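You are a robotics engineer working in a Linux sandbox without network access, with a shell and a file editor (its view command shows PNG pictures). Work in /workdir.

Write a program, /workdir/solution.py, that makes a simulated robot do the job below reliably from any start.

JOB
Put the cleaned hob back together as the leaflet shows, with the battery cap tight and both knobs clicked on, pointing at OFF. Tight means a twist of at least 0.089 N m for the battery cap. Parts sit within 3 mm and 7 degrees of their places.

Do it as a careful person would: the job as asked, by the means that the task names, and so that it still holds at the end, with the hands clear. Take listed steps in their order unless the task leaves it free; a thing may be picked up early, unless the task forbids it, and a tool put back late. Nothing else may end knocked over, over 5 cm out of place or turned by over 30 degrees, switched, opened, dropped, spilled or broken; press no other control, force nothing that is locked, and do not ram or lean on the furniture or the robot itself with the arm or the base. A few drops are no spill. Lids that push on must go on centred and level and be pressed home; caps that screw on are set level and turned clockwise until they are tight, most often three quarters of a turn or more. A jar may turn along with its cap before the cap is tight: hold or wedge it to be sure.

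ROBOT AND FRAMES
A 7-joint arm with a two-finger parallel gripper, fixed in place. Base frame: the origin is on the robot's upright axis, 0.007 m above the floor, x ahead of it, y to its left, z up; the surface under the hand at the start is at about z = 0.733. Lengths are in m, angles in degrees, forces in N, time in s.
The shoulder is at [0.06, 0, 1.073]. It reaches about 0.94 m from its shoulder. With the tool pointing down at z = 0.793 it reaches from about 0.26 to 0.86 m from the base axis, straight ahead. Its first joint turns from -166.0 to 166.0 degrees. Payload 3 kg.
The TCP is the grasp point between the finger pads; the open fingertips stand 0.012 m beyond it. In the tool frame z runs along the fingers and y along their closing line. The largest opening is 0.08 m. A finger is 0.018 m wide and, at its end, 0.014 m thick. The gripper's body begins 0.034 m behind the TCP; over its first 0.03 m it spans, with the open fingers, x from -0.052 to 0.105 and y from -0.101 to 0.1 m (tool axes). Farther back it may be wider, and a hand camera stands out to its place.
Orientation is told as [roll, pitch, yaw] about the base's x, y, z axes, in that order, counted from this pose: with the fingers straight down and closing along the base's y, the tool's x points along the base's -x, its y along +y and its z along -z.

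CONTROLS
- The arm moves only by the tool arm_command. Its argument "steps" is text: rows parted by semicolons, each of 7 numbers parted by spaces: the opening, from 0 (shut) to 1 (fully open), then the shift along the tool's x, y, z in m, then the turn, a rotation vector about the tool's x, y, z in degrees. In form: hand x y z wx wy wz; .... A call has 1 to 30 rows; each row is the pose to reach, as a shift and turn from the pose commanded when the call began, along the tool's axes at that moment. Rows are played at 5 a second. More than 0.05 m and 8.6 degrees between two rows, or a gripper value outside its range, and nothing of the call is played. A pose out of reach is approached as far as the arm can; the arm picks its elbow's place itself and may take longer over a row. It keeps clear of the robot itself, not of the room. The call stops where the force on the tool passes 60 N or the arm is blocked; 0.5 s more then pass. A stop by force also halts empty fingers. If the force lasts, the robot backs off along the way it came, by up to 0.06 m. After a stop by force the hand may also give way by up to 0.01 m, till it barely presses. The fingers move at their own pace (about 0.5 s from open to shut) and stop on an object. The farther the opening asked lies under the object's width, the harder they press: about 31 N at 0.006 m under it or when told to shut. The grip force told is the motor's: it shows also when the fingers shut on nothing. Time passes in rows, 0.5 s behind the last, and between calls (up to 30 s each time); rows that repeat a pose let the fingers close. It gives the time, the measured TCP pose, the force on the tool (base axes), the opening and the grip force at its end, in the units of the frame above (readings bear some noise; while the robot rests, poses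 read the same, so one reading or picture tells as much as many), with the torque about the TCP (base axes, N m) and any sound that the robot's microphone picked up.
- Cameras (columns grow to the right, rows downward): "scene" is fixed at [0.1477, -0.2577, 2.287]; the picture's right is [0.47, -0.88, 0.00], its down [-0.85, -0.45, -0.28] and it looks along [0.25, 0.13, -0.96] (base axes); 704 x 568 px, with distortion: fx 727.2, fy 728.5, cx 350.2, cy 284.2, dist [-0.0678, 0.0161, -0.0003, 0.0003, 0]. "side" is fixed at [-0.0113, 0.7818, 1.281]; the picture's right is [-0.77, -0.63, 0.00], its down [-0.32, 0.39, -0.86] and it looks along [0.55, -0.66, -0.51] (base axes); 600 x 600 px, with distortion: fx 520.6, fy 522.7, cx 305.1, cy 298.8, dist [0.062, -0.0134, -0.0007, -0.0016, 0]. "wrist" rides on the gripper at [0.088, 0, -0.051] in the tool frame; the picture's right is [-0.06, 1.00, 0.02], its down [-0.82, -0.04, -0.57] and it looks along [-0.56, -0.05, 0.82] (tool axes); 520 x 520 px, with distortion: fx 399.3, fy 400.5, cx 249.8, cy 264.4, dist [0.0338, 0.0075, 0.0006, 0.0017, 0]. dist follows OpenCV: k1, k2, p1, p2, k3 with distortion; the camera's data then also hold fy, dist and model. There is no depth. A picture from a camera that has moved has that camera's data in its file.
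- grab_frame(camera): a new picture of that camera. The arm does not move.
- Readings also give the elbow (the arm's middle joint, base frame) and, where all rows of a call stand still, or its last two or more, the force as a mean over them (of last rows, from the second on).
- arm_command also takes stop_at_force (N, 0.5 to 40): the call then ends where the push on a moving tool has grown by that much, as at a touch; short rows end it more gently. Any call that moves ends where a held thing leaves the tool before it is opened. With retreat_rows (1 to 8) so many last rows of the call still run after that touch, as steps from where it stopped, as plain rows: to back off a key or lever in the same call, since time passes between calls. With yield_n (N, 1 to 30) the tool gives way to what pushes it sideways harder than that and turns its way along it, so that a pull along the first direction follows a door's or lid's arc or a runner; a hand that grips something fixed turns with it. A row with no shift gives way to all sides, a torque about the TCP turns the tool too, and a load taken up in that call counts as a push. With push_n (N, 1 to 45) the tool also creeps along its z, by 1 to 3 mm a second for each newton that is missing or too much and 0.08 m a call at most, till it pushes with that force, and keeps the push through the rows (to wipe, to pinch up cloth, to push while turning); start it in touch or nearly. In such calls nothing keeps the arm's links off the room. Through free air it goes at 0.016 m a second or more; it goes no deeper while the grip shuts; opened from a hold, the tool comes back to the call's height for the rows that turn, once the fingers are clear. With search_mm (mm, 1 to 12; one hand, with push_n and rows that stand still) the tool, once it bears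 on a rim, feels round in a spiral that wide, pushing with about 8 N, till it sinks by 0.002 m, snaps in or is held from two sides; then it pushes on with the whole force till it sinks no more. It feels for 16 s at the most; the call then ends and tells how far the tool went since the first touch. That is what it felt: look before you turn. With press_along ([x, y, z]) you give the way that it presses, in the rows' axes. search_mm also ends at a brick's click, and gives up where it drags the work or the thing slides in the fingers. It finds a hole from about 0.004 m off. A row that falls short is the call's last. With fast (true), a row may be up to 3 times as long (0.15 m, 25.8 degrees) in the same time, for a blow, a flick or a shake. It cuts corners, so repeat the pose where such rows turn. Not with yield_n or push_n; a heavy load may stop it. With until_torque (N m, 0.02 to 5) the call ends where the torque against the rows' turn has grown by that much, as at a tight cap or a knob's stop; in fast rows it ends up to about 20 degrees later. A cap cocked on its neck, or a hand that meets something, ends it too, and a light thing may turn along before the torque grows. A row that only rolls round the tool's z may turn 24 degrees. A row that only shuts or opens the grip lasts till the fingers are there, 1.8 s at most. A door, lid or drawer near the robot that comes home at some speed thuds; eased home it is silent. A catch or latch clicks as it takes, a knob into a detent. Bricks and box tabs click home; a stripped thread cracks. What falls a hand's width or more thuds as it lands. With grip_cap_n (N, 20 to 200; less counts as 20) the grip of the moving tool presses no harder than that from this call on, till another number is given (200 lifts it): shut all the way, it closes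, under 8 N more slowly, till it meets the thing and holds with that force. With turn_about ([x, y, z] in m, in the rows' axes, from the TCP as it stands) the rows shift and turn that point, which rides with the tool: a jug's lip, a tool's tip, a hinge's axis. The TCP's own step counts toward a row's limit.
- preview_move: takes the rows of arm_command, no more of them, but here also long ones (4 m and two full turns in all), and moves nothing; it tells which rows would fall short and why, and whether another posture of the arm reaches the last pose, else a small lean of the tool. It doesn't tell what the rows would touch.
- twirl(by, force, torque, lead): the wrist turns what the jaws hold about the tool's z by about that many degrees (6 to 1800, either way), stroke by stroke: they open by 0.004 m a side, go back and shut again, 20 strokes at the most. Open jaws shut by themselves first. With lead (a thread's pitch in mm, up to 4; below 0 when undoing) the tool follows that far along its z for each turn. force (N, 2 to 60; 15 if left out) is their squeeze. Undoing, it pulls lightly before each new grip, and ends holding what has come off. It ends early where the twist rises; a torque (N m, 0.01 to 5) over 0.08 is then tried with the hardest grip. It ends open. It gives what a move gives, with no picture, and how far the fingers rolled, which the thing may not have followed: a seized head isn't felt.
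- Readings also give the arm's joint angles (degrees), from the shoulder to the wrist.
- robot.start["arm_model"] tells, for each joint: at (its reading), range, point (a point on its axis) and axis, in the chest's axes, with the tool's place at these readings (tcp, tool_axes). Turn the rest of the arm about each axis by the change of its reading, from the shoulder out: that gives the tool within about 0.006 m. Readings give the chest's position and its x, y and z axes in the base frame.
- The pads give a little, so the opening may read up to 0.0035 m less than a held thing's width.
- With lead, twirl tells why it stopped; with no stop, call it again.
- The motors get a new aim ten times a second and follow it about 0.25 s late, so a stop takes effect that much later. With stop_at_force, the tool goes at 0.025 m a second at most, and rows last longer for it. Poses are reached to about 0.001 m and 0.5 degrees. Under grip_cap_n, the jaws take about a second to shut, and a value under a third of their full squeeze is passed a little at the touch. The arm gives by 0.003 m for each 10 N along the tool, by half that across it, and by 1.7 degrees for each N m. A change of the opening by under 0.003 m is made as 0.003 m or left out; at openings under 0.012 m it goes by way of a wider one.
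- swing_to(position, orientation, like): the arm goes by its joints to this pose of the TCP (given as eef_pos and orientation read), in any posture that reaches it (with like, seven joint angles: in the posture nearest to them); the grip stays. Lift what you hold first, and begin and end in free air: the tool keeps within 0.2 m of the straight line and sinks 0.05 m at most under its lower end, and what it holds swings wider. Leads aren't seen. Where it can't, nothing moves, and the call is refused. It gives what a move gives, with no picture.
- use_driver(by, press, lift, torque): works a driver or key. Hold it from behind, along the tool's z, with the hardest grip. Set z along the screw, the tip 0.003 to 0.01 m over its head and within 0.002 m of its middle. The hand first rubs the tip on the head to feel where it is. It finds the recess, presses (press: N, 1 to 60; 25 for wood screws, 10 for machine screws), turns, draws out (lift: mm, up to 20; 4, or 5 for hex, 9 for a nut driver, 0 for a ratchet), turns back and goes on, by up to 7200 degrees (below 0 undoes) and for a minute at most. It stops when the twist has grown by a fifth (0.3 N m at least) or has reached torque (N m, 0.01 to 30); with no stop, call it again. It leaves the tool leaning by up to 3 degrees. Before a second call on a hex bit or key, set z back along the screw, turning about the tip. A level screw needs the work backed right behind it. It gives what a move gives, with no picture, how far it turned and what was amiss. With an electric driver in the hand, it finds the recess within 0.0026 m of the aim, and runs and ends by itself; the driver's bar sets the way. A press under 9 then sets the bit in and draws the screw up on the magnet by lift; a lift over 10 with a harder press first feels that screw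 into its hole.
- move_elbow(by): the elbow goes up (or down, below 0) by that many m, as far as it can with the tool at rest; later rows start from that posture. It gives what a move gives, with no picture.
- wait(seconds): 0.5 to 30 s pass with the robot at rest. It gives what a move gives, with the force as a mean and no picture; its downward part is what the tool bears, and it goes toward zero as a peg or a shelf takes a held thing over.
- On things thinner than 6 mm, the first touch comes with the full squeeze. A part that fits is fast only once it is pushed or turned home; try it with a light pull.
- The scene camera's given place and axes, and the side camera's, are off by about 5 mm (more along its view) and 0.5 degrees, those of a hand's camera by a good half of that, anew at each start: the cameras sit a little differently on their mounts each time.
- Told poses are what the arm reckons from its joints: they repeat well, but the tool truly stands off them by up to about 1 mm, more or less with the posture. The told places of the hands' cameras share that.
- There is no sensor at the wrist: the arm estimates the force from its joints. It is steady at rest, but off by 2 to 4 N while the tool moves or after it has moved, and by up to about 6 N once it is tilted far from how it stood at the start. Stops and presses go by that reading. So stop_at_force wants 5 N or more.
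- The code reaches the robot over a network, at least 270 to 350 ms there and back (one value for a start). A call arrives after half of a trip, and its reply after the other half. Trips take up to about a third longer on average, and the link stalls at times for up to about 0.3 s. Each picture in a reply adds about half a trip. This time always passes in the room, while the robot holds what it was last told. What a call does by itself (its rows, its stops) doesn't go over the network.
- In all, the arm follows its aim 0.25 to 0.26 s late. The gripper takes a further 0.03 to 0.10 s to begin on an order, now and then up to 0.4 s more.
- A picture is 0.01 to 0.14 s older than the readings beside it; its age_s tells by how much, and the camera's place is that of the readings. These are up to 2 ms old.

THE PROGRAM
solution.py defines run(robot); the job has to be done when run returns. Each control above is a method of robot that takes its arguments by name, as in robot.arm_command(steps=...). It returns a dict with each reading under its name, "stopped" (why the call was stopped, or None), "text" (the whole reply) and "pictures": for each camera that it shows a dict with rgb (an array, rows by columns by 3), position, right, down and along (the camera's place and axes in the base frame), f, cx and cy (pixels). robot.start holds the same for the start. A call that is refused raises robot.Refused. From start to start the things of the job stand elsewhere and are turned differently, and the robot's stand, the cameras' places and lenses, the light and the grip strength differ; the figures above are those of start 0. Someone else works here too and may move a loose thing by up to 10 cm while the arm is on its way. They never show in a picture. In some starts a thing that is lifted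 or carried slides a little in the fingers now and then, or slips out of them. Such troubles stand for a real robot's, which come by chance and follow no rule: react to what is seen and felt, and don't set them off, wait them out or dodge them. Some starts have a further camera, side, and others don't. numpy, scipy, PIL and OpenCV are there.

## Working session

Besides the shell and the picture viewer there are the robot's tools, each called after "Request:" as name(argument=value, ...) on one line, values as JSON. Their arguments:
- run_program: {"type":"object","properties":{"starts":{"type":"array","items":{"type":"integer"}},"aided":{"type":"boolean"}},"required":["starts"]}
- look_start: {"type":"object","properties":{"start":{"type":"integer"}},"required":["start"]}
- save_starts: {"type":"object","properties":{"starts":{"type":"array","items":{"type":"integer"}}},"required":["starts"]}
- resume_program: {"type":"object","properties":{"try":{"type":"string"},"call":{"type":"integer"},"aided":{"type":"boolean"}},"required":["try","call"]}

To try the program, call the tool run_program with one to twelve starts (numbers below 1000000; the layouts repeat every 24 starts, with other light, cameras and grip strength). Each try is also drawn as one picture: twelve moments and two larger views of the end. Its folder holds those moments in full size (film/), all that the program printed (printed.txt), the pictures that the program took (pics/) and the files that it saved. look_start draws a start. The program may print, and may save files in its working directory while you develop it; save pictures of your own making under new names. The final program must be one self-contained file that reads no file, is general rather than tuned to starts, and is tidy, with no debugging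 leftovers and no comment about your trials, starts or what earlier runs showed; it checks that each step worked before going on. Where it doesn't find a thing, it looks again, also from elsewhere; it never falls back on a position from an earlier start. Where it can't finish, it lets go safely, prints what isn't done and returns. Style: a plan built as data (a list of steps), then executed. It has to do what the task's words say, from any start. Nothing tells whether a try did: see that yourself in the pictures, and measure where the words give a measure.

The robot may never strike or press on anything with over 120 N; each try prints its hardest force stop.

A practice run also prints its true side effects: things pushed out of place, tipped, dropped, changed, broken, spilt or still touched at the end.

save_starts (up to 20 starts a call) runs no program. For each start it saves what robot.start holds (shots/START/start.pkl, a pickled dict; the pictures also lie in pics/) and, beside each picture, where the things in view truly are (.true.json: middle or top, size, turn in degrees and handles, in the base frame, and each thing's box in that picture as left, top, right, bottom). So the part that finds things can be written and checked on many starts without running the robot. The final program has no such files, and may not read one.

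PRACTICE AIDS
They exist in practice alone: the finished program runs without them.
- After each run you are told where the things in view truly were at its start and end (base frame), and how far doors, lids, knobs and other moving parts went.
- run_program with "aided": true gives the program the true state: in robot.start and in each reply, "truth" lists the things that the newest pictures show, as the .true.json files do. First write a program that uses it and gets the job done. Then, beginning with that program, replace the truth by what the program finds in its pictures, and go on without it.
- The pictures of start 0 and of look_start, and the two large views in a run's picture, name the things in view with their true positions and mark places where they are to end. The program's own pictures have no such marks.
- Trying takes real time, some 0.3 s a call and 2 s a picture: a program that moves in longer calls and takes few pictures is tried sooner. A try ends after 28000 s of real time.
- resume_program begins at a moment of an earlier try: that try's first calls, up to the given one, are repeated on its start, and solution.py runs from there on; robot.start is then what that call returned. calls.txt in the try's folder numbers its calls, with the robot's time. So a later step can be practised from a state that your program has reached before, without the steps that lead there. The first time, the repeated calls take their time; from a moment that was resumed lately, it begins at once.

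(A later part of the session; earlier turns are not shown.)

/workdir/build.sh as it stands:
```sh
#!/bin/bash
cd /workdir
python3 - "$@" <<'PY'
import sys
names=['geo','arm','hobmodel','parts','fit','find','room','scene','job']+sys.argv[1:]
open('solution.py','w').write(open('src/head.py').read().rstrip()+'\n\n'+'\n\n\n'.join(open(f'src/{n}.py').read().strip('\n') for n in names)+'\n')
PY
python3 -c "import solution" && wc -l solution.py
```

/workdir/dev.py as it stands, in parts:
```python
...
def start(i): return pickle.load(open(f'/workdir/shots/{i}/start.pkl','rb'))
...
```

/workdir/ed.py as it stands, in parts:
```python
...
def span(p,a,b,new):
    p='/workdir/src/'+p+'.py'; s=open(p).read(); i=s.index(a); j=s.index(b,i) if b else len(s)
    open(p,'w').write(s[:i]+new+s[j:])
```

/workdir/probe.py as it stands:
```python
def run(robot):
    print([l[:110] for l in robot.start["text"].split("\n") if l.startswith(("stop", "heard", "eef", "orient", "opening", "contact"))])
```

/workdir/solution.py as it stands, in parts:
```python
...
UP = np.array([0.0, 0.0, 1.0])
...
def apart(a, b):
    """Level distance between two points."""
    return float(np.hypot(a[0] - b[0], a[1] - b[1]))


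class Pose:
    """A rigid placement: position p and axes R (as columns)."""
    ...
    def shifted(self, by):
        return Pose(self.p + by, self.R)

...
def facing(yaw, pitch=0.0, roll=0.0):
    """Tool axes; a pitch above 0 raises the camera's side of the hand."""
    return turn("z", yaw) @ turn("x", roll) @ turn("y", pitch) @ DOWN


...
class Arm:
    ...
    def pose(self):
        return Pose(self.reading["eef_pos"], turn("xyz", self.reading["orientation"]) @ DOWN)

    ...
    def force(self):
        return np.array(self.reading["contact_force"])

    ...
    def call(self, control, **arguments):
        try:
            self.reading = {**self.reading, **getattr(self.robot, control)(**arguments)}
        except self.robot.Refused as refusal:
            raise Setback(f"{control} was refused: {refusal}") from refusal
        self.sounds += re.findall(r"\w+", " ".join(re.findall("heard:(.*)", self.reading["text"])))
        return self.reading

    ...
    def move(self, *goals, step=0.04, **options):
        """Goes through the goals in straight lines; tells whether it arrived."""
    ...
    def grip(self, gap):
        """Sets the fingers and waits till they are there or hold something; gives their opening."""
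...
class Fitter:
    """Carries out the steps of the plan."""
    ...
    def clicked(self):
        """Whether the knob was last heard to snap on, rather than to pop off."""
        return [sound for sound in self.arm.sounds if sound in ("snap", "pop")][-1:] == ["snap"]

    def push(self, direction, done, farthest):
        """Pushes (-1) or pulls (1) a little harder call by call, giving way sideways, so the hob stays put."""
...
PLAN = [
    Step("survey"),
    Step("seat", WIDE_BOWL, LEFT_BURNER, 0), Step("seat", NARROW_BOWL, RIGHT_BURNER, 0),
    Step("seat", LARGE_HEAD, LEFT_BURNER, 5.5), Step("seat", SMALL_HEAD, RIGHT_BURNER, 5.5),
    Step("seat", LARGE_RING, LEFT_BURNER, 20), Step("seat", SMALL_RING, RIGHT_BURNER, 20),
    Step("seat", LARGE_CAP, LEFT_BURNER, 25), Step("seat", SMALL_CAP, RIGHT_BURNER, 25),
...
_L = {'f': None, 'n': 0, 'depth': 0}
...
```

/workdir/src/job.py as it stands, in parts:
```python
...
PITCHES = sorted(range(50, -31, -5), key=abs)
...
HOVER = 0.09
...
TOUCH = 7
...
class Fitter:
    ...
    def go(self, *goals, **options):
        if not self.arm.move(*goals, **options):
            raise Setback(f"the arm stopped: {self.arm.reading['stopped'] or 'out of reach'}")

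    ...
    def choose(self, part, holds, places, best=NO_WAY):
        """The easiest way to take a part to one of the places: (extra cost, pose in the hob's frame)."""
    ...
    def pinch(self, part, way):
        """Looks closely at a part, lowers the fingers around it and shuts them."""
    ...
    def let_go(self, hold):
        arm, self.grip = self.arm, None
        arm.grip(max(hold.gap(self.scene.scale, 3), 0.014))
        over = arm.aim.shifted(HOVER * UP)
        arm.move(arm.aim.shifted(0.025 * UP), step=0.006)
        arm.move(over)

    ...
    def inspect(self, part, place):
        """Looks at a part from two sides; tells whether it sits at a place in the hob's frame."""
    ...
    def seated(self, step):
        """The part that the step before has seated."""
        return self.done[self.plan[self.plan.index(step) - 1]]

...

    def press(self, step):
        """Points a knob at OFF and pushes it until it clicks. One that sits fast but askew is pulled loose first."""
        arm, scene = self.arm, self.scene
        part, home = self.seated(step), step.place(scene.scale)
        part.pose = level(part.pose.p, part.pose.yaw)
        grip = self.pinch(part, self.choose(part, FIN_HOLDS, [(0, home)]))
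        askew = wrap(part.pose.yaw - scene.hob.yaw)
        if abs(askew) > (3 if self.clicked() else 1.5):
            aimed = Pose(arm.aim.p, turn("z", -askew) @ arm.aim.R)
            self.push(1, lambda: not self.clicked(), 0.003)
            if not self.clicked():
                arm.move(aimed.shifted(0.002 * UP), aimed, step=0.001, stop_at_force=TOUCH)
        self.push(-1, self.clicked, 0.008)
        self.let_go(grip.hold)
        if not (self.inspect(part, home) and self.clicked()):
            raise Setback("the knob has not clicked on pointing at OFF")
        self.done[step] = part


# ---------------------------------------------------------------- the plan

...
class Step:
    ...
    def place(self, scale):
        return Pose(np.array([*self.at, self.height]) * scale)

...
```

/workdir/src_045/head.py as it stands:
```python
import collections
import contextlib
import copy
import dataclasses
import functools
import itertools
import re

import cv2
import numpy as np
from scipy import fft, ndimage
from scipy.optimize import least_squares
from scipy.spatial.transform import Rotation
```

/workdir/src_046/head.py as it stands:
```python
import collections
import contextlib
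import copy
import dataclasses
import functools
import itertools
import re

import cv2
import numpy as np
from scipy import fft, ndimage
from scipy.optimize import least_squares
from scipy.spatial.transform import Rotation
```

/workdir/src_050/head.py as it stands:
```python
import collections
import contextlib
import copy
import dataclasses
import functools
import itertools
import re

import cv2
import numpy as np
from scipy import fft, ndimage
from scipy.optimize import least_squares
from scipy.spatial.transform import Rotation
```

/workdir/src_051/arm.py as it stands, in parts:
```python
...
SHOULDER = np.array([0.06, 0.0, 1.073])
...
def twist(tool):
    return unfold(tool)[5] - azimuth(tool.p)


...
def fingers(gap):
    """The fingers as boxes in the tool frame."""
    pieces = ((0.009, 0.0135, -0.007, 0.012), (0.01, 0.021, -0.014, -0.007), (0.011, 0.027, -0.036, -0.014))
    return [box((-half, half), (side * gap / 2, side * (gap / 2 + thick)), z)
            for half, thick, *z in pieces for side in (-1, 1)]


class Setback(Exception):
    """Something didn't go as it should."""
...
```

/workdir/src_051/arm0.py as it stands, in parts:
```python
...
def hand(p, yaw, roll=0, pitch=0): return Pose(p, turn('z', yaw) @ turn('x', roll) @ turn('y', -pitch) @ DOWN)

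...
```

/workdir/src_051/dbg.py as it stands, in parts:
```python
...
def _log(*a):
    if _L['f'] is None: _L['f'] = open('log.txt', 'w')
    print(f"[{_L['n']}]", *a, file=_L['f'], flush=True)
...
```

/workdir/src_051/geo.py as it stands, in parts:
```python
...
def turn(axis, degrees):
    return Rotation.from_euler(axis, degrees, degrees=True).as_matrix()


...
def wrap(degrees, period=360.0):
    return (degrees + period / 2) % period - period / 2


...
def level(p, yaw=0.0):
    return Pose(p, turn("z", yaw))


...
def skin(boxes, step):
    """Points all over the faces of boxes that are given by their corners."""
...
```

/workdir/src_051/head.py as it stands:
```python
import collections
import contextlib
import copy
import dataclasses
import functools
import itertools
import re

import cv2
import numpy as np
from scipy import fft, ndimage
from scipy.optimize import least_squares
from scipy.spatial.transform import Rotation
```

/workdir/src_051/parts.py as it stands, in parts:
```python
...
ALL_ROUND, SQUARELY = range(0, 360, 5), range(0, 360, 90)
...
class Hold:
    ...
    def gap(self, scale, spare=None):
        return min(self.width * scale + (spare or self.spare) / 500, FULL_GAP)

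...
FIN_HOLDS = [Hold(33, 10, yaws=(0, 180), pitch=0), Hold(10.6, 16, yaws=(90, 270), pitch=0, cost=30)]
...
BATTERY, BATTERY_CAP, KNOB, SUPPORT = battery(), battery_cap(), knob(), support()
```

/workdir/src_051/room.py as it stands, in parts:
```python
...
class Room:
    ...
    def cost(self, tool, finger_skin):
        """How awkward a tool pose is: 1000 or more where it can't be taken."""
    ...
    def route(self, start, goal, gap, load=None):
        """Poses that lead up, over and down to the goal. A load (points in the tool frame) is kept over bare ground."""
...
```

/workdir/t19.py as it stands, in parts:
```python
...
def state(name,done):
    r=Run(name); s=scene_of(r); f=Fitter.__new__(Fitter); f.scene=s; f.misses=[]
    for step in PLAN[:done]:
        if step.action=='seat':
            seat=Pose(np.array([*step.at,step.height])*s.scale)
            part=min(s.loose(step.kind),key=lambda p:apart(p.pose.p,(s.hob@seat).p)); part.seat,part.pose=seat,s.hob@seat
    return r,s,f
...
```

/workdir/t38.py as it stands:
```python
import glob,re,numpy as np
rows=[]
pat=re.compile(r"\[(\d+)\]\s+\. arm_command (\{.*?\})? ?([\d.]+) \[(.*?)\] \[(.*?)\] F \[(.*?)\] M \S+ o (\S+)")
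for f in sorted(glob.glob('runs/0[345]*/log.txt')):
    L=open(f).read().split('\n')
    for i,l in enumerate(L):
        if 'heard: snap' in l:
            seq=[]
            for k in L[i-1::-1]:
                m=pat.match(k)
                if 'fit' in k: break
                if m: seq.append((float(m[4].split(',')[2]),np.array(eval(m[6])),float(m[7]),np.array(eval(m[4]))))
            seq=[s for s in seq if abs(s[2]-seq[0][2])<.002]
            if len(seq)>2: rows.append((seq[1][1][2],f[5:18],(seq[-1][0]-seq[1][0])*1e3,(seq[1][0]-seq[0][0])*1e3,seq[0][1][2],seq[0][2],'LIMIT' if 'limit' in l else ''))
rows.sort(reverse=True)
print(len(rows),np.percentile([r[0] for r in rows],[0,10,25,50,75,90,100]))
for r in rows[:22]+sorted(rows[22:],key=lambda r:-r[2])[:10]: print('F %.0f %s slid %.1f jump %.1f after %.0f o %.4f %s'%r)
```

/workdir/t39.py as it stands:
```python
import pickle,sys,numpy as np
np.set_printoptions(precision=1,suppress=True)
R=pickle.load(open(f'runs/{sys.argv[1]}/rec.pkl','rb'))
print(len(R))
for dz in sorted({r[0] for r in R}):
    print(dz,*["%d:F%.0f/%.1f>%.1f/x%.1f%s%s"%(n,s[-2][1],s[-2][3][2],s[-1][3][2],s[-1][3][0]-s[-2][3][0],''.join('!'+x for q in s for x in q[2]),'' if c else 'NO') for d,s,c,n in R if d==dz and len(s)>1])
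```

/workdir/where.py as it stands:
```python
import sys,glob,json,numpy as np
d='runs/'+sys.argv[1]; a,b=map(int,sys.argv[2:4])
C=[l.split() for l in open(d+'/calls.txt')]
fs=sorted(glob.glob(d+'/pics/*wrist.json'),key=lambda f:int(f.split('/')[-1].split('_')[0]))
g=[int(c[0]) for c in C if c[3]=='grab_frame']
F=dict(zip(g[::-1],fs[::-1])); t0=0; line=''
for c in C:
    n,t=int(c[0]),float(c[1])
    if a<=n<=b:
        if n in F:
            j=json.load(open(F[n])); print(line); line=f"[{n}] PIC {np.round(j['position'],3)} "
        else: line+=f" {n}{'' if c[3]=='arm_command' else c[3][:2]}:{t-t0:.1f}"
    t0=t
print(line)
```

```bash
cd /workdir && awk -F'[][]' '$2>=772 && $2<=812' runs/057*/log.txt | sed -E 's/ J \[.*//; s/arm_command//; s/ +/ /g' | cut -c1-130; awk -F'[][]' '$2>=259 && $2<=277' runs/057*/log.txt | sed -E 's/ J \[.*//; s/arm_command//; s/ +/ /g' | cut -c1-130
```

```text
[772] . 2058.8 [0.3557, -0.1583, 0.8367] [-0.3, 0.2, 87.6] F [-2.7, -1.7, 24.9] M 0.05 o 0.0342
[773] . 2059.9 [0.3553, -0.1579, 0.8357] [-0.2, 0.2, 87.6] F [-4.5, 0.5, 24.4] M 0.13 o 0.034
[773] ! ['heard: snap'] 
[774] . 2061.2 [0.3553, -0.1579, 0.8357] [-0.2, 0.2, 87.5] F [0.5, -0.6, 7.3] M 0.14 o 0.034
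[775] . 2062.4 [0.3553, -0.1579, 0.8357] [-0.1, 0.2, 87.5] F [1.4, -0.8, 5.6] M 0.11 o 0.034
[776] . 2064.4 [0.3553, -0.1579, 0.8357] [-0.1, 0.2, 87.4] F [2.4, -1.8, -0.9] M 0.06 o 0.034
[777] . 2065.6 [0.3553, -0.1579, 0.8357] [-0.1, 0.2, 87.4] F [2.5, -1.8, -4.7] M 0.05 o 0.034
[778] . 2066.8 [0.3553, -0.1579, 0.8357] [-0.1, 0.1, 87.3] F [3.3, -2.1, -12.4] M 0.01 o 0.034
[779] . 2068.0 [0.3561, -0.1581, 0.8424] [-0.2, 0.1, 87.6] F [-4.3, 0.7, 0.7] M 0.01 o 0.034
[779] ! ['heard: pop'] 
[780] . 2069.0 [0.3561, -0.1581, 0.8429] [-0.2, 0.1, 87.7] F [-3.6, 0.4, -1.0] M 0.0 o 0.034
[781] . {'stop_at_force': 7} 2070.0 [0.3561, -0.1583, 0.843] [-0.2, 0.1, 87.6] F [-3.5, 0.8, -1.1] M 0.01 o 0.034
[782] . 2072.6 [0.3561, -0.1582, 0.8418] [-0.2, 0.1, 87.6] F [0.1, -0.1, 0.9] M 0.12 o 0.042
[783] . {'stop_at_force': 7} 2073.8 [0.3559, -0.1575, 0.8421] [-0.2, 0.2, 87.7] F [0.7, -0.7, 0.5] M 0.17 o 0.042
[784] . 2075.2 [0.3558, -0.1576, 0.8421] [0.4, 0.1, 87.7] F [0.5, -1.2, 1.8] M 0.16 o 0.0346
[785] . 2076.4 [0.3559, -0.1577, 0.8421] [0.3, 0.1, 87.7] F [0.9, -0.8, 3.9] M 0.16 o 0.0346
[786] . 2077.6 [0.3559, -0.1577, 0.842] [0.4, 0.1, 87.6] F [1.8, 0.7, 1.6] M 0.21 o 0.0346
[787] . 2078.8 [0.3559, -0.1572, 0.8412] [0.2, 0.2, 87.6] F [-1.6, -1.8, 16.1] M 0.12 o 0.0346
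[788] . 2080.0 [0.356, -0.1574, 0.8407] [0.3, 0.2, 87.6] F [-3.0, -0.8, 17.1] M 0.11 o 0.0346
[789] . 2081.2 [0.3558, -0.1575, 0.8406] [0.1, 0.2, 87.7] F [-0.8, 0.3, 18.5] M 0.08 o 0.0346
[790] . 2082.4 [0.3558, -0.1577, 0.8402] [0.1, 0.2, 87.6] F [-1.5, 0.6, 20.5] M 0.06 o 0.0346
[791] . 2083.7 [0.356, -0.158, 0.8386] [0.1, 0.2, 87.6] F [-1.0, 0.6, 20.2] M 0.09 o 0.0344
[792] . 2084.9 [0.356, -0.1579, 0.8386] [0.0, 0.3, 87.6] F [-1.2, -1.0, 23.8] M 0.1 o 0.0344
[793] . 2086.1 [0.356, -0.1578, 0.8384] [0.0, 0.3, 87.6] F [-2.7, -0.2, 29.5] M 0.11 o 0.0344
[794] . 2087.3 [0.3561, -0.1579, 0.8383] [0.0, 0.3, 87.6] F [-3.4, 0.3, 32.9] M 0.11 o 0.0344
[795] . 2088.5 [0.3561, -0.1579, 0.8382] [0.0, 0.3, 87.6] F [-4.2, 0.9, 35.7] M 0.11 o 0.0344
[796] . 2089.7 [0.3557, -0.1576, 0.8378] [-0.2, 0.3, 87.6] F [-1.7, 1.0, 40.2] M 0.11 o 0.0344
[797] . 2091.0 [0.3536, -0.1576, 0.8427] [0.2, 0.4, 87.5] F [0.7, -0.9, 1.9] M 0.05 o 0.0106
[797] ! ['stopped in row 2: the force on the tool passed its limit at 202 N (the'] 
[798] . 2092.2 [0.3537, -0.1578, 0.8425] [0.2, 0.4, 87.6] F [-0.3, 1.5, 8.4] M 0.13 o 0.0106
[799] . 2093.4 [0.3534, -0.1575, 0.8425] [0.2, 0.4, 87.5] F [1.1, -2.0, 6.1] M 0.17 o 0.0106
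[800] . 2094.6 [0.3539, -0.1581, 0.8425] [0.2, 0.4, 87.5] F [1.3, -1.6, 10.1] M 0.04 o 0.0106
[801] . 2095.8 [0.3539, -0.158, 0.8424] [0.2, 0.4, 87.5] F [-0.9, -1.8, 15.7] M 0.11 o 0.0106
[802] . 2097.1 [0.3537, -0.1581, 0.8422] [0.1, 0.5, 87.5] F [-8.0, 3.7, 39.3] M 0.23 o 0.0106
[803] . 2098.5 [0.3534, -0.1583, 0.8426] [0.3, 0.4, 87.6] F [0.8, 0.7, 3.7] M 0.16 o 0.0106
[804] . 2099.5 [0.3533, -0.1583, 0.8427] [0.2, 0.4, 87.5] F [1.9, -0.9, 2.7] M 0.08 o 0.0106
[805] . {'stop_at_force': 7} 2100.5 [0.3529, -0.1583, 0.8426] [0.3, 0.4, 87.6] F [-0.1, -0.8, 2.6] M 0.03 o 0.0106
[805] ! ['stopped in row 1: the force on the tool changed by as much as was aske'] 
[806] . 2101.9 [0.353, -0.1583, 0.8425] [0.3, 0.4, 87.6] F [0.4, -0.6, 0.5] M 0.04 o 0.0416
[807] . {'stop_at_force': 7} 2104.1 [0.3561, -0.1582, 0.838] [0.1, -0.1, 87.9] F [1.0, -1.5, 0.7] M 0.17 o 0.0416
[808] . 2105.5 [0.3541, -0.1578, 0.8374] [0.5, -0.2, 87.8] F [-5.3, -0.1, -0.6] M 0.05 o 0.012
[809] . 2106.7 [0.3541, -0.1578, 0.8373] [0.4, -0.2, 87.8] F [-6.9, 0.3, 4.4] M 0.05 o 0.012
[810] . 2107.9 [0.3541, -0.1579, 0.8372] [0.4, -0.2, 87.8] F [-7.7, 0.7, 7.3] M 0.05 o 0.012
[811] . 2109.2 [0.3541, -0.1579, 0.8372] [0.4, -0.2, 87.8] F [-9.7, 1.9, 13.7] M 0.06 o 0.0122
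[812] . 2110.4 [0.3541, -0.1579, 0.8372] [0.2, -0.1, 87.8] F [-6.5, 1.1, 15.1] M 0.07 o 0.012
[259] . 1353.8 [0.355, -0.1568, 0.8416] [-0.1, 0.5, 87.5] F [1.7, 0.2, -7.0] M 0.12 o 0.0333
[260] . 1355.0 [0.3555, -0.1573, 0.8484] [-0.1, 0.5, 87.5] F [-3.2, 1.9, 0.8] M 0.14 o 0.0334
[260] ! ['heard: pop'] 
[261] . 1356.8 [0.3556, -0.1572, 0.8467] [-0.1, 0.5, 87.5] F [0.2, 0.6, 0.2] M 0.16 o 0.0333
[262] . {'stop_at_force': 7} 1358.0 [0.3553, -0.1573, 0.8452] [-0.1, 0.5, 87.5] F [-0.5, 0.0, 0.7] M 0.19 o 0.0333
[263] . 1359.5 [0.3553, -0.1573, 0.8452] [-0.1, 0.5, 87.5] F [-0.5, 0.1, 0.9] M 0.19 o 0.0424
[264] . {'stop_at_force': 7} 1361.9 [0.3558, -0.1573, 0.8386] [0.2, 0.1, 87.5] F [0.1, -0.9, 0.3] M 0.24 o 0.0424
[265] . 1363.3 [0.3556, -0.1574, 0.8386] [0.4, 0.0, 87.8] F [-2.8, 0.7, 1.9] M 0.22 o 0.0336
[266] . 1364.5 [0.3556, -0.1572, 0.8386] [0.2, 0.1, 87.8] F [-4.0, -0.5, 7.1] M 0.22 o 0.0336
[267] . 1365.7 [0.3555, -0.1576, 0.8385] [0.2, 0.0, 87.8] F [-3.1, 2.5, 9.8] M 0.23 o 0.0336
[268] . 1366.9 [0.3556, -0.1574, 0.8385] [0.2, 0.1, 87.8] F [-6.0, 0.4, 16.1] M 0.24 o 0.0336
[269] . 1368.2 [0.3556, -0.1575, 0.8385] [0.1, 0.1, 87.8] F [-4.5, 1.7, 18.0] M 0.23 o 0.0336
[270] . 1369.3 [0.3556, -0.1575, 0.8384] [0.1, 0.1, 87.8] F [-5.8, 3.0, 24.1] M 0.24 o 0.0336
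[271] . 1370.6 [0.3555, -0.1576, 0.8384] [0.1, 0.1, 87.8] F [-6.6, 3.4, 26.5] M 0.24 o 0.0336
[272] . 1371.8 [0.3556, -0.1575, 0.8384] [0.0, 0.1, 87.8] F [-6.8, 1.7, 32.5] M 0.24 o 0.0336
[273] . 1373.0 [0.3556, -0.1575, 0.8382] [0.0, 0.2, 87.8] F [-7.9, 1.9, 34.5] M 0.24 o 0.0336
[274] . 1374.3 [0.3549, -0.1578, 0.8358] [-0.6, 0.1, 87.8] F [-2.3, -0.5, 0.8] M 0.25 o 0.0338
[274] ! ['heard: snap', 'stopped in row 2: the force on the tool passed its limit at 116 N (the'] 
[275] . 1375.3 [0.3548, -0.1578, 0.8358] [-0.6, 0.1, 87.8] F [-2.3, -1.3, 0.9] M 0.27 o 0.0338
[276] . 1376.5 [0.3549, -0.1578, 0.8358] [-0.5, 0.1, 87.8] F [-4.2, -2.9, 0.9] M 0.32 o 0.0338
[277] . 1377.7 [0.3548, -0.1578, 0.8358] [-0.5, 0.1, 87.8] F [-0.3, -1.3, -3.5] M 0.29 o 0.0338
```

```bash
cd /workdir && python3 -c "
import json,glob
j=json.load(open(sorted(glob.glob('shots/*/pics/*scene.true.json'))[0])); j=j if isinstance(j,list) else j.get('things',j); print([x for x in j if 'knob' in str(x)][:1])" ; cat > src/x5.py <<'E'
def run(robot):
    f = Fitter(robot, PLAN); arm = f.arm; arm.gap = 0
    home = arm.pose; rng = np.random.default_rng(1); out = collections.defaultdict(list); rec = []
    def yaw():
        T = arm.call('grab_frame', camera='wrist')['truth']
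        k = min((t for t in T if 'knob' in str(t.get('name', t))), key=lambda t: apart(t['middle'], home.p))
        return [v for a, v in k.items() if a.startswith('turn')][0]
    for k in range(40):
        arm.grip(0.042); arm.move(arm.aim.shifted(0.025 * UP), step=0.006); y0 = yaw()
        pitch = (0, 5)[k % 2]
        spot = Pose(home.p + [*rng.normal(0, 0.0007, 2), 0.013], facing(home.yaw + 180, pitch))
        arm.grip(0); arm.move(spot.shifted(0.008 * UP)); arm.sounds.clear(); arm.move(spot, step=0.001, stop_at_force=7)
        seen = []
        def done():
            seen.append((arm.pose.p[2], arm.force[2], re.findall(r"limit at (\d+)", arm.reading['text']), (arm.pose.p - home.p) * 1e3, arm.force))
            return f.clicked()
        f.push(-1, done, 0.008); c = f.clicked()
        arm.move(arm.aim.shifted(0.01 * UP), step=0.005); arm.grip(0.046); y1 = yaw()
        rec.append((pitch, seen, c, _L['n'])); _pk.dump(rec, open('rec.pkl', 'wb'))
        out[pitch].append(f"{y0:.0f}>{y1:.0f}")
        g = Pose(home.p, facing(y1 + 180))
        arm.move(g.shifted(0.022 * UP)); arm.move(g, step=0.002, stop_at_force=7); arm.grip(0)
        f.push(1, lambda: not f.clicked(), 0.003)
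        arm.move(Pose(arm.pose.p, facing(88))); arm.move(Pose(home.p + 0.001 * UP, facing(88)), step=0.001, stop_at_force=7)
    for dz, v in out.items(): print(dz, *v)
E
./build.sh dbg x5; python3 -c "
from solution import *
print(Pose(R=facing(88)).yaw)"
```

```text
[{'name': 'gas knob', 'centre': [0.308, 0.47, 0.746], 'size': [0.034, 0.034, 0.024], 'yaw': -35.0, 'tilt': 0, 'foot_top_z': [0.733, 0.758], 'box': [91, 267, 106, 284]}]
2049 solution.py
-92.00000000000001
```

```bash
cd /workdir && sed -i "s/t\['middle'\]/t['centre']/; s/return \[v for a, v in k.items.*/return k['yaw']/" src/x5.py && ./build.sh dbg x5
```

```text
2049 solution.py
```

Request:
resume_program(try="051_start4810", call=447, aided=true)

```text
start 4810: the program ran to its end; ended at 2578 s after 1171 calls; force stops 7, the hardest at 77 N; side effects: hob knob small is still touched; picture: runs/058_start4810/film.png
truly, at the start (base frame, m): demonstration hob middle [0.467, -0.057, 0.792], turned -92.0 degrees; wide-holed drip bowl middle [0.638, 0.27, 0.75], turned -165.0 degrees; large burner head middle [0.642, -0.555, 0.753], turned -138.0 degrees; large flame ring middle [0.698, -0.283, 0.749], turned -170.0 degrees; large burner cap middle [0.727, 0.047, 0.751], turned -167.0 degrees; pan support middle [0.399, 0.279, 0.773], turned -93.0 degrees; narrow-holed drip bowl middle [0.612, -0.401, 0.75], turned -75.0 degrees; small burner head middle [0.616, 0.544, 0.753], turned -9.0 degrees; small flame ring middle [0.678, -0.124, 0.749], turned 120.0 degrees; small burner cap middle [0.831, -0.389, 0.751], turned 80.0 degrees; pan support middle [0.43, -0.405, 0.773], turned -95.0 degrees; spark battery middle [0.298, -0.419, 0.769], turned 61.0 degrees; gas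 knob middle [0.41, 0.507, 0.756], turned -109.0 degrees; gas knob middle [0.467, -0.63, 0.756], turned -143.0 degrees; battery cap middle [0.524, 0.364, 0.755], turned -72.0 degrees
truly, at the end (base frame, m): demonstration hob middle [0.468, -0.057, 0.792], turned -92.0 degrees; wide-holed drip bowl middle [0.511, 0.046, 0.82], turned 150.0 degrees; large burner head middle [0.51, 0.046, 0.829], turned -93.0 degrees; large flame ring middle [0.512, 0.047, 0.839], turned -172.0 degrees; large burner cap middle [0.511, 0.047, 0.847], turned -154.0 degrees; pan support middle [0.399, 0.279, 0.773], turned -93.0 degrees; narrow-holed drip bowl middle [0.504, -0.165, 0.82], turned -43.0 degrees; small burner head middle [0.504, -0.164, 0.829], turned -92.0 degrees; small flame ring middle [0.504, -0.163, 0.839], turned -17.0 degrees; small burner cap middle [0.505, -0.164, 0.847], turned -57.0 degrees; pan support middle [0.43, -0.405, 0.773], turned -95.0 degrees; spark battery middle [0.359, -0.053, 0.809], turned 105.0 degrees; gas knob middle [0.363, 0.052, 0.828], turned -92.0 degrees; gas knob middle [0.356, -0.158, 0.83], turned -92.0 degrees; battery cap middle [0.36, -0.053, 0.827], turned -162.0 degrees
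0 -94>-94 -90>-90 -92>-92 -92>-92 -92>-92 -92>-91 -92>-92 -92>-92 -92>-91 -92>-92 -92>-92 -92>-92 -92>-92 -92>-92 -92>-93 -92>-92 -92>-92 -92>-92 -92>-93 -92>-92
5 -89>-89 -92>-92 -92>-92 -92>-92 -93>-93 -92>-92 -92>-92 -92>-93 -92>-92 -92>-92 -92>-92 -92>-93 -92>-92 -92>-92 -92>-92 -91>-91 -92>-92 -91>-91 -92>-92 -92>-92
```

```bash
cd /workdir && python3 t39.py 058_start4810; grep -B1 "limit" runs/058*/log.txt | cut -c1-130 | head -20
```

```text
40
0 21:F35/16.1>15.2/x-0.6 79:F35/16.2>15.4/x-0.4 138:F36/16.2>15.2/x-0.3 197:F37/16.3>15.3/x-0.5 256:F37/16.2>15.5/x-0.5 315:F35/16.2>15.2/x-0.6 370:F10/16.3>15.4/x-0.3 429:F36/16.2>15.4/x-0.2 489:F37/16.1>15.1/x-0.3 550:F38/16.1>15.4/x-0.4 609:F38/16.1>15.2/x-0.4 667:F38/16.4>15.4/x-0.5 727:F37/15.9>15.2/x-0.3 786:F37/16.1>15.3/x-0.4 844:F37/16.4>15.2/x-0.7 902:F35/16.4>15.2/x-0.5 960:F38/16.2>15.2/x-0.4 1018:F38/16.2>15.2/x-0.2 1075:F35/16.3>15.2/x-0.4 1133:F38/16.2>15.2/x-0.4
5 49:F30/16.7>15.5/x-0.4 108:F31/16.1>15.3/x-0.5 167:F32/15.8>15.3/x-0.6 226:F28/16.4>16.5/x0.0!60 285:F28/16.4>16.0/x-0.3!60 344:F30/16.1>15.1/x-0.4 399:F31/16.2>15.5/x-0.4 458:F32/16.1>15.7/x-0.4 519:F31/15.9>15.4/x-0.3 579:F31/16.2>15.3/x-0.5 637:F30/16.6>16.5/x-0.4!64 697:F33/16.1>15.4/x-0.5 756:F32/15.9>15.7/x-0.4 814:F29/16.6>15.6/x-0.3 872:F29/16.7>15.4/x-0.7 930:F30/16.6>16.3/x-1.1!66 988:F29/16.4>15.4/x-1.0 1047:F32/15.8>16.3/x-1.2!77 1103:F28/16.4>15.8/x-0.2!60 1161:F28/16.6>17.1/x-0.8!67
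[222]    . arm_command  1301.6 [0.3549, -0.1552, 0.8548] [-0.2, 4.7, 88.0] F [0.5, 0.5, 1.0] M 0.1 o 0.0 J [-24, -8, -5, 169, -17,
[222]   ! ['heard: snap', 'stopped in row 2: the force on the tool passed its limit at 60 N (the '] 
--
[281]    . arm_command  1381.2 [0.355, -0.1566, 0.8543] [-0.2, 4.5, 87.8] F [-1.1, 0.1, 0.6] M 0.08 o 0.0 J [-23, -7, -7, 169, -17
[281]   ! ['heard: snap', 'stopped in row 2: the force on the tool passed its limit at 60 N (the '] 
--
[633]    . arm_command  1854.6 [0.3551, -0.1575, 0.8548] [-0.2, 4.6, 88.0] F [1.2, -1.5, 2.2] M 0.23 o 0.0 J [-17, -8, -14, 169, -
[633]   ! ['heard: snap', 'stopped in row 2: the force on the tool passed its limit at 64 N (the '] 
--
[926]    . arm_command  2249.2 [0.3541, -0.1574, 0.8546] [-0.3, 4.6, 87.7] F [0.4, -0.7, 0.3] M 0.08 o 0.0 J [-14, -8, -18, 169, -
[926]   ! ['heard: snap', 'stopped in row 2: the force on the tool passed its limit at 66 N (the '] 
--
[1043]    . arm_command  2406.0 [0.3547, -0.1569, 0.8546] [-0.2, 4.7, 87.7] F [0.1, 0.7, 1.1] M 0.17 o 0.0 J [-12, -8, -19, 169, -
[1043]   ! ['heard: snap', 'stopped in row 2: the force on the tool passed its limit at 77 N (the '] 
--
[1099]    . arm_command  2480.8 [0.3557, -0.1554, 0.8541] [-0.1, 4.8, 87.5] F [-0.1, 0.5, -0.4] M 0.21 o 0.0 J [-12, -8, -19, 168,
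[1099]   ! ['heard: snap', 'stopped in row 2: the force on the tool passed its limit at 60 N (the '] 
--
[1157]    . arm_command  2558.4 [0.3554, -0.1567, 0.8554] [-0.1, 4.6, 88.0] F [-0.2, -0.7, 2.1] M 0.26 o 0.0 J [-11, -8, -20, 168,
[1157]   ! ['heard: snap', 'stopped in row 2: the force on the tool passed its limit at 67 N (the '] 
```

```bash
cd /workdir && sed -n '/def cost/,/def route/p' src/room.py; sed -n '/def approach/,/^$/p;/def rise/,/^$/p' src/scene.py; grep -h -B1 "heard: snap" runs/0{44,50,55}*/log.txt | grep arm_command | python3 -c "
import sys,re,numpy as np
R=[]
for l in sys.stdin:
    g=re.findall(r'\[(.*?)\]',l); p=eval(g[1]); R.append((round(float(np.hypot(p[0]-.06,p[1])),3),p[2],eval(g[2]),re.search(r' o (\S+)',l)[1],eval(g[4])))
R.sort()
for r in R[:12]+R[-4:]: print(*r)
import collections; print(collections.Counter((round(r[2][1]/5)*5,float(r[3])>.02) for r in R))"
```

```text
    def cost(self, tool, finger_skin):
        """How awkward a tool pose is: 1000 or more where it can't be taken."""
        off_middle = abs(twist(tool) - TWIST_MIDDLE)
        if slack(tool) < 0 or off_middle > TWIST_RANGE:
            return 1000
        tips, body = tool(finger_skin), self.body(tool)
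        cost = off_middle / 100 + 60 * max(1 - slack(tool) / 0.015, 0) ** 2 + 150 * cramped(tool)
        for margin, weight in MARGIN_COSTS.items():
            cost += weight * sum([self.overlap(tips, margin) > 0, self.overlap(body, margin) > -margin / 1000])
        return cost

    def route(self, start, goal, gap, load=None):
    def rise(self):
        """Takes the hand up into free air, upright and at an easy distance."""
        arm, here = self.arm, self.arm.aim
        if here.p[2] < FREE_HEIGHT - 0.005:
            radius = apart(here.p, SHOULDER)
            free = Pose(around(azimuth(here.p), np.clip(radius, 0.33, 0.62), FREE_HEIGHT), facing(unfold(here)[5]))
            if not arm.move(*[here.at_height(max(here.p[2], 1.0))] * (radius > 0.62), free) and arm.aim.p[2] < 1.0:
                raise Setback("the hand doesn't get clear")

    def approach(self, goal):
        """Takes the empty hand through free air to a pose; tells whether it arrived."""
        self.arm.gap = FULL_GAP
        self.rise()
        self.arm.swing(Pose(around(azimuth(goal.p), np.clip(apart(goal.p, SHOULDER), 0.45, 0.62), FREE_HEIGHT), goal.R))
        return self.arm.move(*self.room().route(self.arm.aim, goal, FULL_GAP))

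0.255 0.8298 (0.0, 40.0, -83.9) 0.0324 (8, -2, -30, 167, 48, 48, 19)
0.264 0.8405 (0.2, 40.0, -85.1) 0.0311 (11, -5, -31, 167, 48, 48, 22)
0.27 0.8424 (-0.1, 25.1, 83.6) 0.0325 (-4, -10, 28, 170, -30, 36, -33)
0.274 0.8342 (0.0, 30.1, -103.3) 0.0316 (-9, -6, -24, 169, 46, 37, 28)
0.274 0.8421 (-0.1, 24.8, -95.9) 0.0325 (-8, -9, -31, 169, 28, 36, 32)
0.276 0.8348 (0.2, 35.4, -102.7) 0.0314 (-10, -3, -26, 166, 48, 44, 24)
0.278 0.844 (0.0, 30.0, 95.8) 0.0329 (0, -8, 27, 168, -41, 38, -32)
0.281 0.8276 (0.2, 34.8, -83.3) 0.0327 (20, -2, -28, 167, 57, 40, 24)
0.281 0.8427 (-0.3, 25.0, 76.5) 0.0319 (-13, -9, 21, 169, -38, 34, -34)
0.281 0.8431 (-0.1, 24.9, 76.9) 0.0318 (-13, -9, 21, 169, -38, 34, -35)
0.283 0.8403 (-0.2, 25.0, 94.6) 0.0335 (1, -8, 26, 169, -38, 34, -34)
0.283 0.8418 (0.1, 25.0, 94.6) 0.0338 (0, -8, 26, 169, -37, 34, -35)
0.405 0.8364 (0.0, 0.0, 86.8) 0.0331 (24, 6, 0, 155, 0, 19, -62)
0.432 0.8351 (0.0, 0.1, 118.3) 0.0326 (57, 9, 2, 150, -1, 21, -60)
0.565 0.8317 (-0.1, -0.5, -12.5) 0.0328 (-22, 25, -8, 124, 7, 31, -22)
0.567 0.8339 (0.0, -0.4, -12.8) 0.0326 (-15, 26, -14, 124, 12, 32, -26)
Counter({(0, True): 29, (25, True): 8, (5, True): 3, (40, True): 2, (30, True): 2, (35, True): 2, (10, True): 1, (-5, True): 1})
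```

```bash
cd /workdir; for d in 051_start4800 051_start4811 052_start4810 053_start4810 054_start4810 055_start4800 055_start4810 056_start4810 057_start4810 058_start4810; do echo $d $(stat -c '%y' runs/$d/solution.py | cut -c12-19) $(stat -c '%y' runs/$d/printed.txt | cut -c12-19) $(stat -c '%w' runs/$d | cut -c12-19) $(stat -c '%y' runs/$d | cut -c12-19); done; stat -c '%y %n' src/x5.py t39.py t38.py where.py probe.py
```

```text
051_start4800 15:09:27 15:36:35 15:09:27 15:37:18
051_start4811 15:08:35 15:37:42 15:08:35 15:38:21
052_start4810 15:57:48 16:17:28 15:57:48 16:17:56
053_start4810 16:18:18 16:19:43 16:18:18 16:21:24
054_start4810 16:21:48 16:23:11 16:21:48 16:24:53
055_start4800 16:25:41 16:51:35 16:25:41 16:52:13
055_start4810 16:25:37 17:02:35 16:25:37 17:03:18
056_start4810 17:04:28 18:15:44 17:04:28 18:17:29
057_start4810 18:18:31 18:18:31 18:18:31 18:19:21
058_start4810 20:24:09 22:15:20 20:24:09 22:17:32
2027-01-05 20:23:36.135979355 +0000 src/x5.py
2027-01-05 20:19:09.388194015 +0000 t39.py
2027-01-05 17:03:42.048254379 +0000 t38.py
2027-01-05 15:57:03.826547913 +0000 where.py
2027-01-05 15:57:10.173823603 +0000 probe.py
```

```bash
cd /workdir && sed -n '/def route/,$p' src/room.py; cat > e.py <<'E'
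from ed import *
span('job','    def press(self, step):','# ---------------------------------------------------------------- the plan','''    def point(self, part, home):
        """Turns a knob to point at OFF. One that sits fast but askew is pulled loose first."""
        arm = self.arm
        grip = self.pinch(part, self.choose(part, FIN_HOLDS, [(0, home)]))
        askew = wrap(part.pose.yaw - self.scene.hob.yaw)
        if abs(askew) > (3 if self.clicked() else 1.5):
            aimed = Pose(arm.aim.p, turn("z", -askew) @ arm.aim.R)
            self.push(1, lambda: not self.clicked(), 0.003)
            if not self.clicked():
                arm.move(aimed.shifted(0.002 * UP), aimed, step=0.001, stop_at_force=TOUCH)
        self.let_go(grip.hold)

    def touch_top(self, part):
        """Sets the shut fingertips on the middle of a knob: flat, or by an edge where the hand has to lean."""
        arm, scene, room, tips = self.arm, self.scene, self.scene.room(part), skin(fingers(0), 0.003)
        top = part.pose(part.kind.height * scene.scale * UP)
        tool = min((Pose(top, facing(scene.hob.yaw + yaw, pitch)) @ Pose((0.009 * np.sign(pitch), 0, -0.012))
                    for yaw, pitch in itertools.product(SQUARELY, PITCHES)),
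                   key=lambda pose: room.cost(pose, tips) - 0.6 * pose.tilt + abs(twist(pose) - twist(arm.aim)) / 30)
        arm.grip(0)
        self.go(*scene.room().route(arm.aim, tool.shifted(0.035 * UP), 0))
        self.go(tool.shifted(0.005 * UP), step=0.01)
        arm.move(tool.shifted(-0.001 * UP), step=0.001, stop_at_force=TOUCH)

    def press(self, step):
        """Points a knob at OFF and pushes on its top until it clicks; pinched, it could slide and jar the hand."""
        part, home = self.seated(step), step.place(self.scene.scale)
        part.pose = level(part.pose.p, part.pose.yaw)
        self.point(part, home)
        self.touch_top(part)
        self.push(-1, self.clicked, 0.006)
        self.arm.move(self.arm.aim.shifted(0.075 * UP), step=0.015)
        if not (self.inspect(part, home) and self.clicked()):
            raise Setback("the knob has not clicked on pointing at OFF")
        self.done[step] = part


''')
E
PYTHONPATH=. python3 e.py; grep -n -B3 -A3 "the plan$" src/job.py; cat > src/x6.py <<'E'
_push = Fitter.push
def _p(self, direction, done, farthest):
    seen, arm = [], self.arm
    def d():
        seen.append((arm.pose.p * 1e3, arm.force, re.findall(r"limit at (\d+)", arm.reading['text']))); return done()
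    _push(self, direction, d, farthest)
    if direction < 0 and len(seen) > 1:
        _log('PUSH', 'top' if arm.opening < 0.005 else 'grip', 'lean %.0f rel %.0f' % (180 - arm.pose.tilt, wrap(arm.pose.yaw - self.scene.hob.yaw + 45, 180) - 45), 'F', seen[-2][1], 'slid', seen[-2][0] - seen[0][0], 'jump', seen[-1][0] - seen[-2][0], ''.join('!' + x for s in seen for x in s[2]), '' if self.clicked() else 'NO')
Fitter.push = _p
_press = Fitter.press
def _pr(self, step):
    arm = self.arm
    if self.attempts[step] == 0:
        part, home = self.seated(step), step.place(self.scene.scale)
        part.pose = level(part.pose.p, part.pose.yaw)
        grip = self.pinch(part, self.choose(part, FIN_HOLDS, [(0, home)])); start = arm.aim
        for k in range(3):
            self.let_go(grip.hold); self.touch_top(part); self.push(-1, self.clicked, 0.006)
            arm.move(arm.aim.shifted(0.03 * UP), step=0.015); arm.gap = grip.hold.gap(grip.scale)
            arm.move(start.shifted(0.04 * UP), start.shifted(0.02 * UP), step=0.01); arm.move(start, step=0.003, stop_at_force=7); arm.grip(0)
            self.push(1, lambda: not self.clicked(), 0.003)
            arm.move(start.shifted(0.001 * UP), step=0.001, stop_at_force=7)
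        self.let_go(grip.hold)
    _press(self, step)
Fitter.press = _pr
E
./build.sh dbg x6; cat > t40.py <<'E'
from t19 import *
for k in list(range(2412,2424))+[4800,4803,4804,4806,4810]:
    r,s,f=state(('050' if k<4000 else '055')+'_start%d'%k,16); out=[]
    for part in [p for p in s.parts if p.kind is KNOB]:
        w=f.choose(part,FIN_HOLDS,[(0,part.seat)]); a=(part.pose@w.onset).shifted(HOVER*UP); G=[]
        f.arm=type('A',(),dict(aim=a,grip=lambda *a:0,move=lambda s,*g,**k:G.extend(g) or True))()
        f.touch_top(part); t=G[-1]
        out.append('r%.3f pinch %.0f/%.0f top %.0f/%.0f n%d slack %.0f cost %.0f'%(apart(t.p,SHOULDER),180-a.tilt,twist(a),180-t.tilt,twist(t),len(G),1e3*min(map(slack,G)),s.room(part).cost(t,skin(fingers(0),.003))))
    print(k,*out,sep=' | ')
E
python3 t40.py
```

```text
    def route(self, start, goal, gap, load=None):
        """Poses that lead up, over and down to the goal. A load (points in the tool frame) is kept over bare ground."""
        carried = np.vstack(fingers(gap) + ([] if load is None else [load]))
        ends = np.array([[azimuth(t.p), apart(t.p, SHOULDER), t.p[2], *unfold(t)[3:]] for t in (start, goal)])
        detours = [np.minimum(ends, [np.inf, limit, *[np.inf] * 4]) for limit in (1.0, 0.72, 0.62, 0.5)]
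        if load is not None:
            for radius, first, last in itertools.product(np.arange(0.3, 0.73, 0.06), (0, 0.3), (0.5, 0.8, 1)):
                detours.append(ends[0] + np.outer([first, last], ends[1] - ends[0]))
                detours[-1][:, 1] = radius
        routes = []
        for detour in detours:
            stops = [ends[0], *detour, ends[1]]
            way = [row for a, b in zip(stops, stops[1:]) for row in np.linspace(
                a, b, int(np.ceil((np.abs(b - a) / [2.5, 0.02, 1, 5, 5, 6]).max())) + 1)[1:]]
            poses = [start] + [fold(np.r_[around(*row[:3]), row[3:]]) for row in way]
            height = 0.015 + max(t.p[2] + self.overlap(np.vstack([t(carried), self.body(t)]), 14) for t in poses)
            poses = [t.at_height(max(height, t.p[2])) for t in poses]
            short = min(slack(start), slack(goal), 0.01) - min(map(slack, poses))
            cost = height + 100 * max(short, 0) + 0.001 * len(poses) + 0.01 * sum(map(cramped, poses))
            if load is not None:
                cost += 0.005 * sum(np.ptp(self.widened[4][self.grid.index(t(load))]) > 0.008 for t in poses)
            routes.append((cost, poses + [goal]))
        return min(routes, key=lambda route: route[0])[1]
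509-        self.done[step] = part
510-
511-
512:# ---------------------------------------------------------------- the plan
513-
514-@dataclasses.dataclass(eq=False)
515-class Step:
2067 solution.py
2412 | r0.380 pinch 0/46 top 0/46 n5 slack 84 cost 0 | r0.275 pinch 25/77 top 10/-13 n19 slack 15 cost 1
2413 | r0.357 pinch 0/93 top 0/93 n5 slack 61 cost 0 | r0.405 pinch 0/62 top 0/62 n5 slack 109 cost 0
2414 | r0.269 pinch 25/-67 top 15/23 n19 slack 26 cost 0 | r0.266 pinch 25/69 top 15/-22 n19 slack 23 cost 1
2415 | r0.348 pinch 0/115 top 0/115 n5 slack 52 cost 1 | r0.321 pinch 0/80 top 0/80 n5 slack 25 cost 0
2416 | r0.372 pinch 0/57 top 0/57 n5 slack 76 cost 0 | r0.314 pinch 0/90 top 0/90 n5 slack 18 cost 0
2417 | r0.311 pinch 0/61 top 0/61 n5 slack 15 cost 0 | r0.270 pinch 30/-81 top 15/10 n19 slack 21 cost 0
2418 | r0.274 pinch 35/-90 top 10/0 n20 slack 10 cost 0 | r0.347 pinch 0/54 top 0/54 n5 slack 51 cost 0
2419 | r0.328 pinch 0/99 top 0/99 n5 slack 32 cost 1 | r0.355 pinch 0/66 top 0/66 n5 slack 59 cost 0
2420 | r0.375 pinch 0/27 top 0/27 n5 slack 79 cost 0 | r0.566 pinch 0/17 top 0/17 n5 slack 238 cost 0
2421 | r0.432 pinch 0/60 top 0/60 n5 slack 136 cost 0 | r0.374 pinch 0/88 top 0/88 n5 slack 78 cost 0
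2422 | r0.312 pinch 0/118 top 0/118 n5 slack 16 cost 1 | r0.276 pinch 25/77 top 10/-13 n20 slack 16 cost 1
2423 | r0.271 pinch 30/79 top 10/-11 n19 slack 12 cost 3 | r0.315 pinch 0/120 top 0/120 n5 slack 19 cost 1
4800 | r0.284 pinch 25/-87 top 10/3 n19 slack 16 cost 0 | r0.359 pinch 0/126 top 0/126 n5 slack 63 cost 1
4803 | r0.258 pinch 40/-82 top 15/8 n19 slack 16 cost 0 | r0.303 pinch 5/58 top 5/60 n5 slack 17 cost 0
4804 | r0.287 pinch 25/-85 top 10/5 n19 slack 21 cost 0 | r0.340 pinch 0/59 top 0/59 n5 slack 44 cost 0
4806 | r0.250 pinch 40/-79 top 20/11 n20 slack 19 cost 0 | r0.290 pinch 10/58 top 10/59 n5 slack 14 cost 0
4810 | r0.308 pinch 5/78 top 0/78 n5 slack 12 cost 3 | r0.335 pinch 0/116 top 0/116 n5 slack 39 cost 1
```

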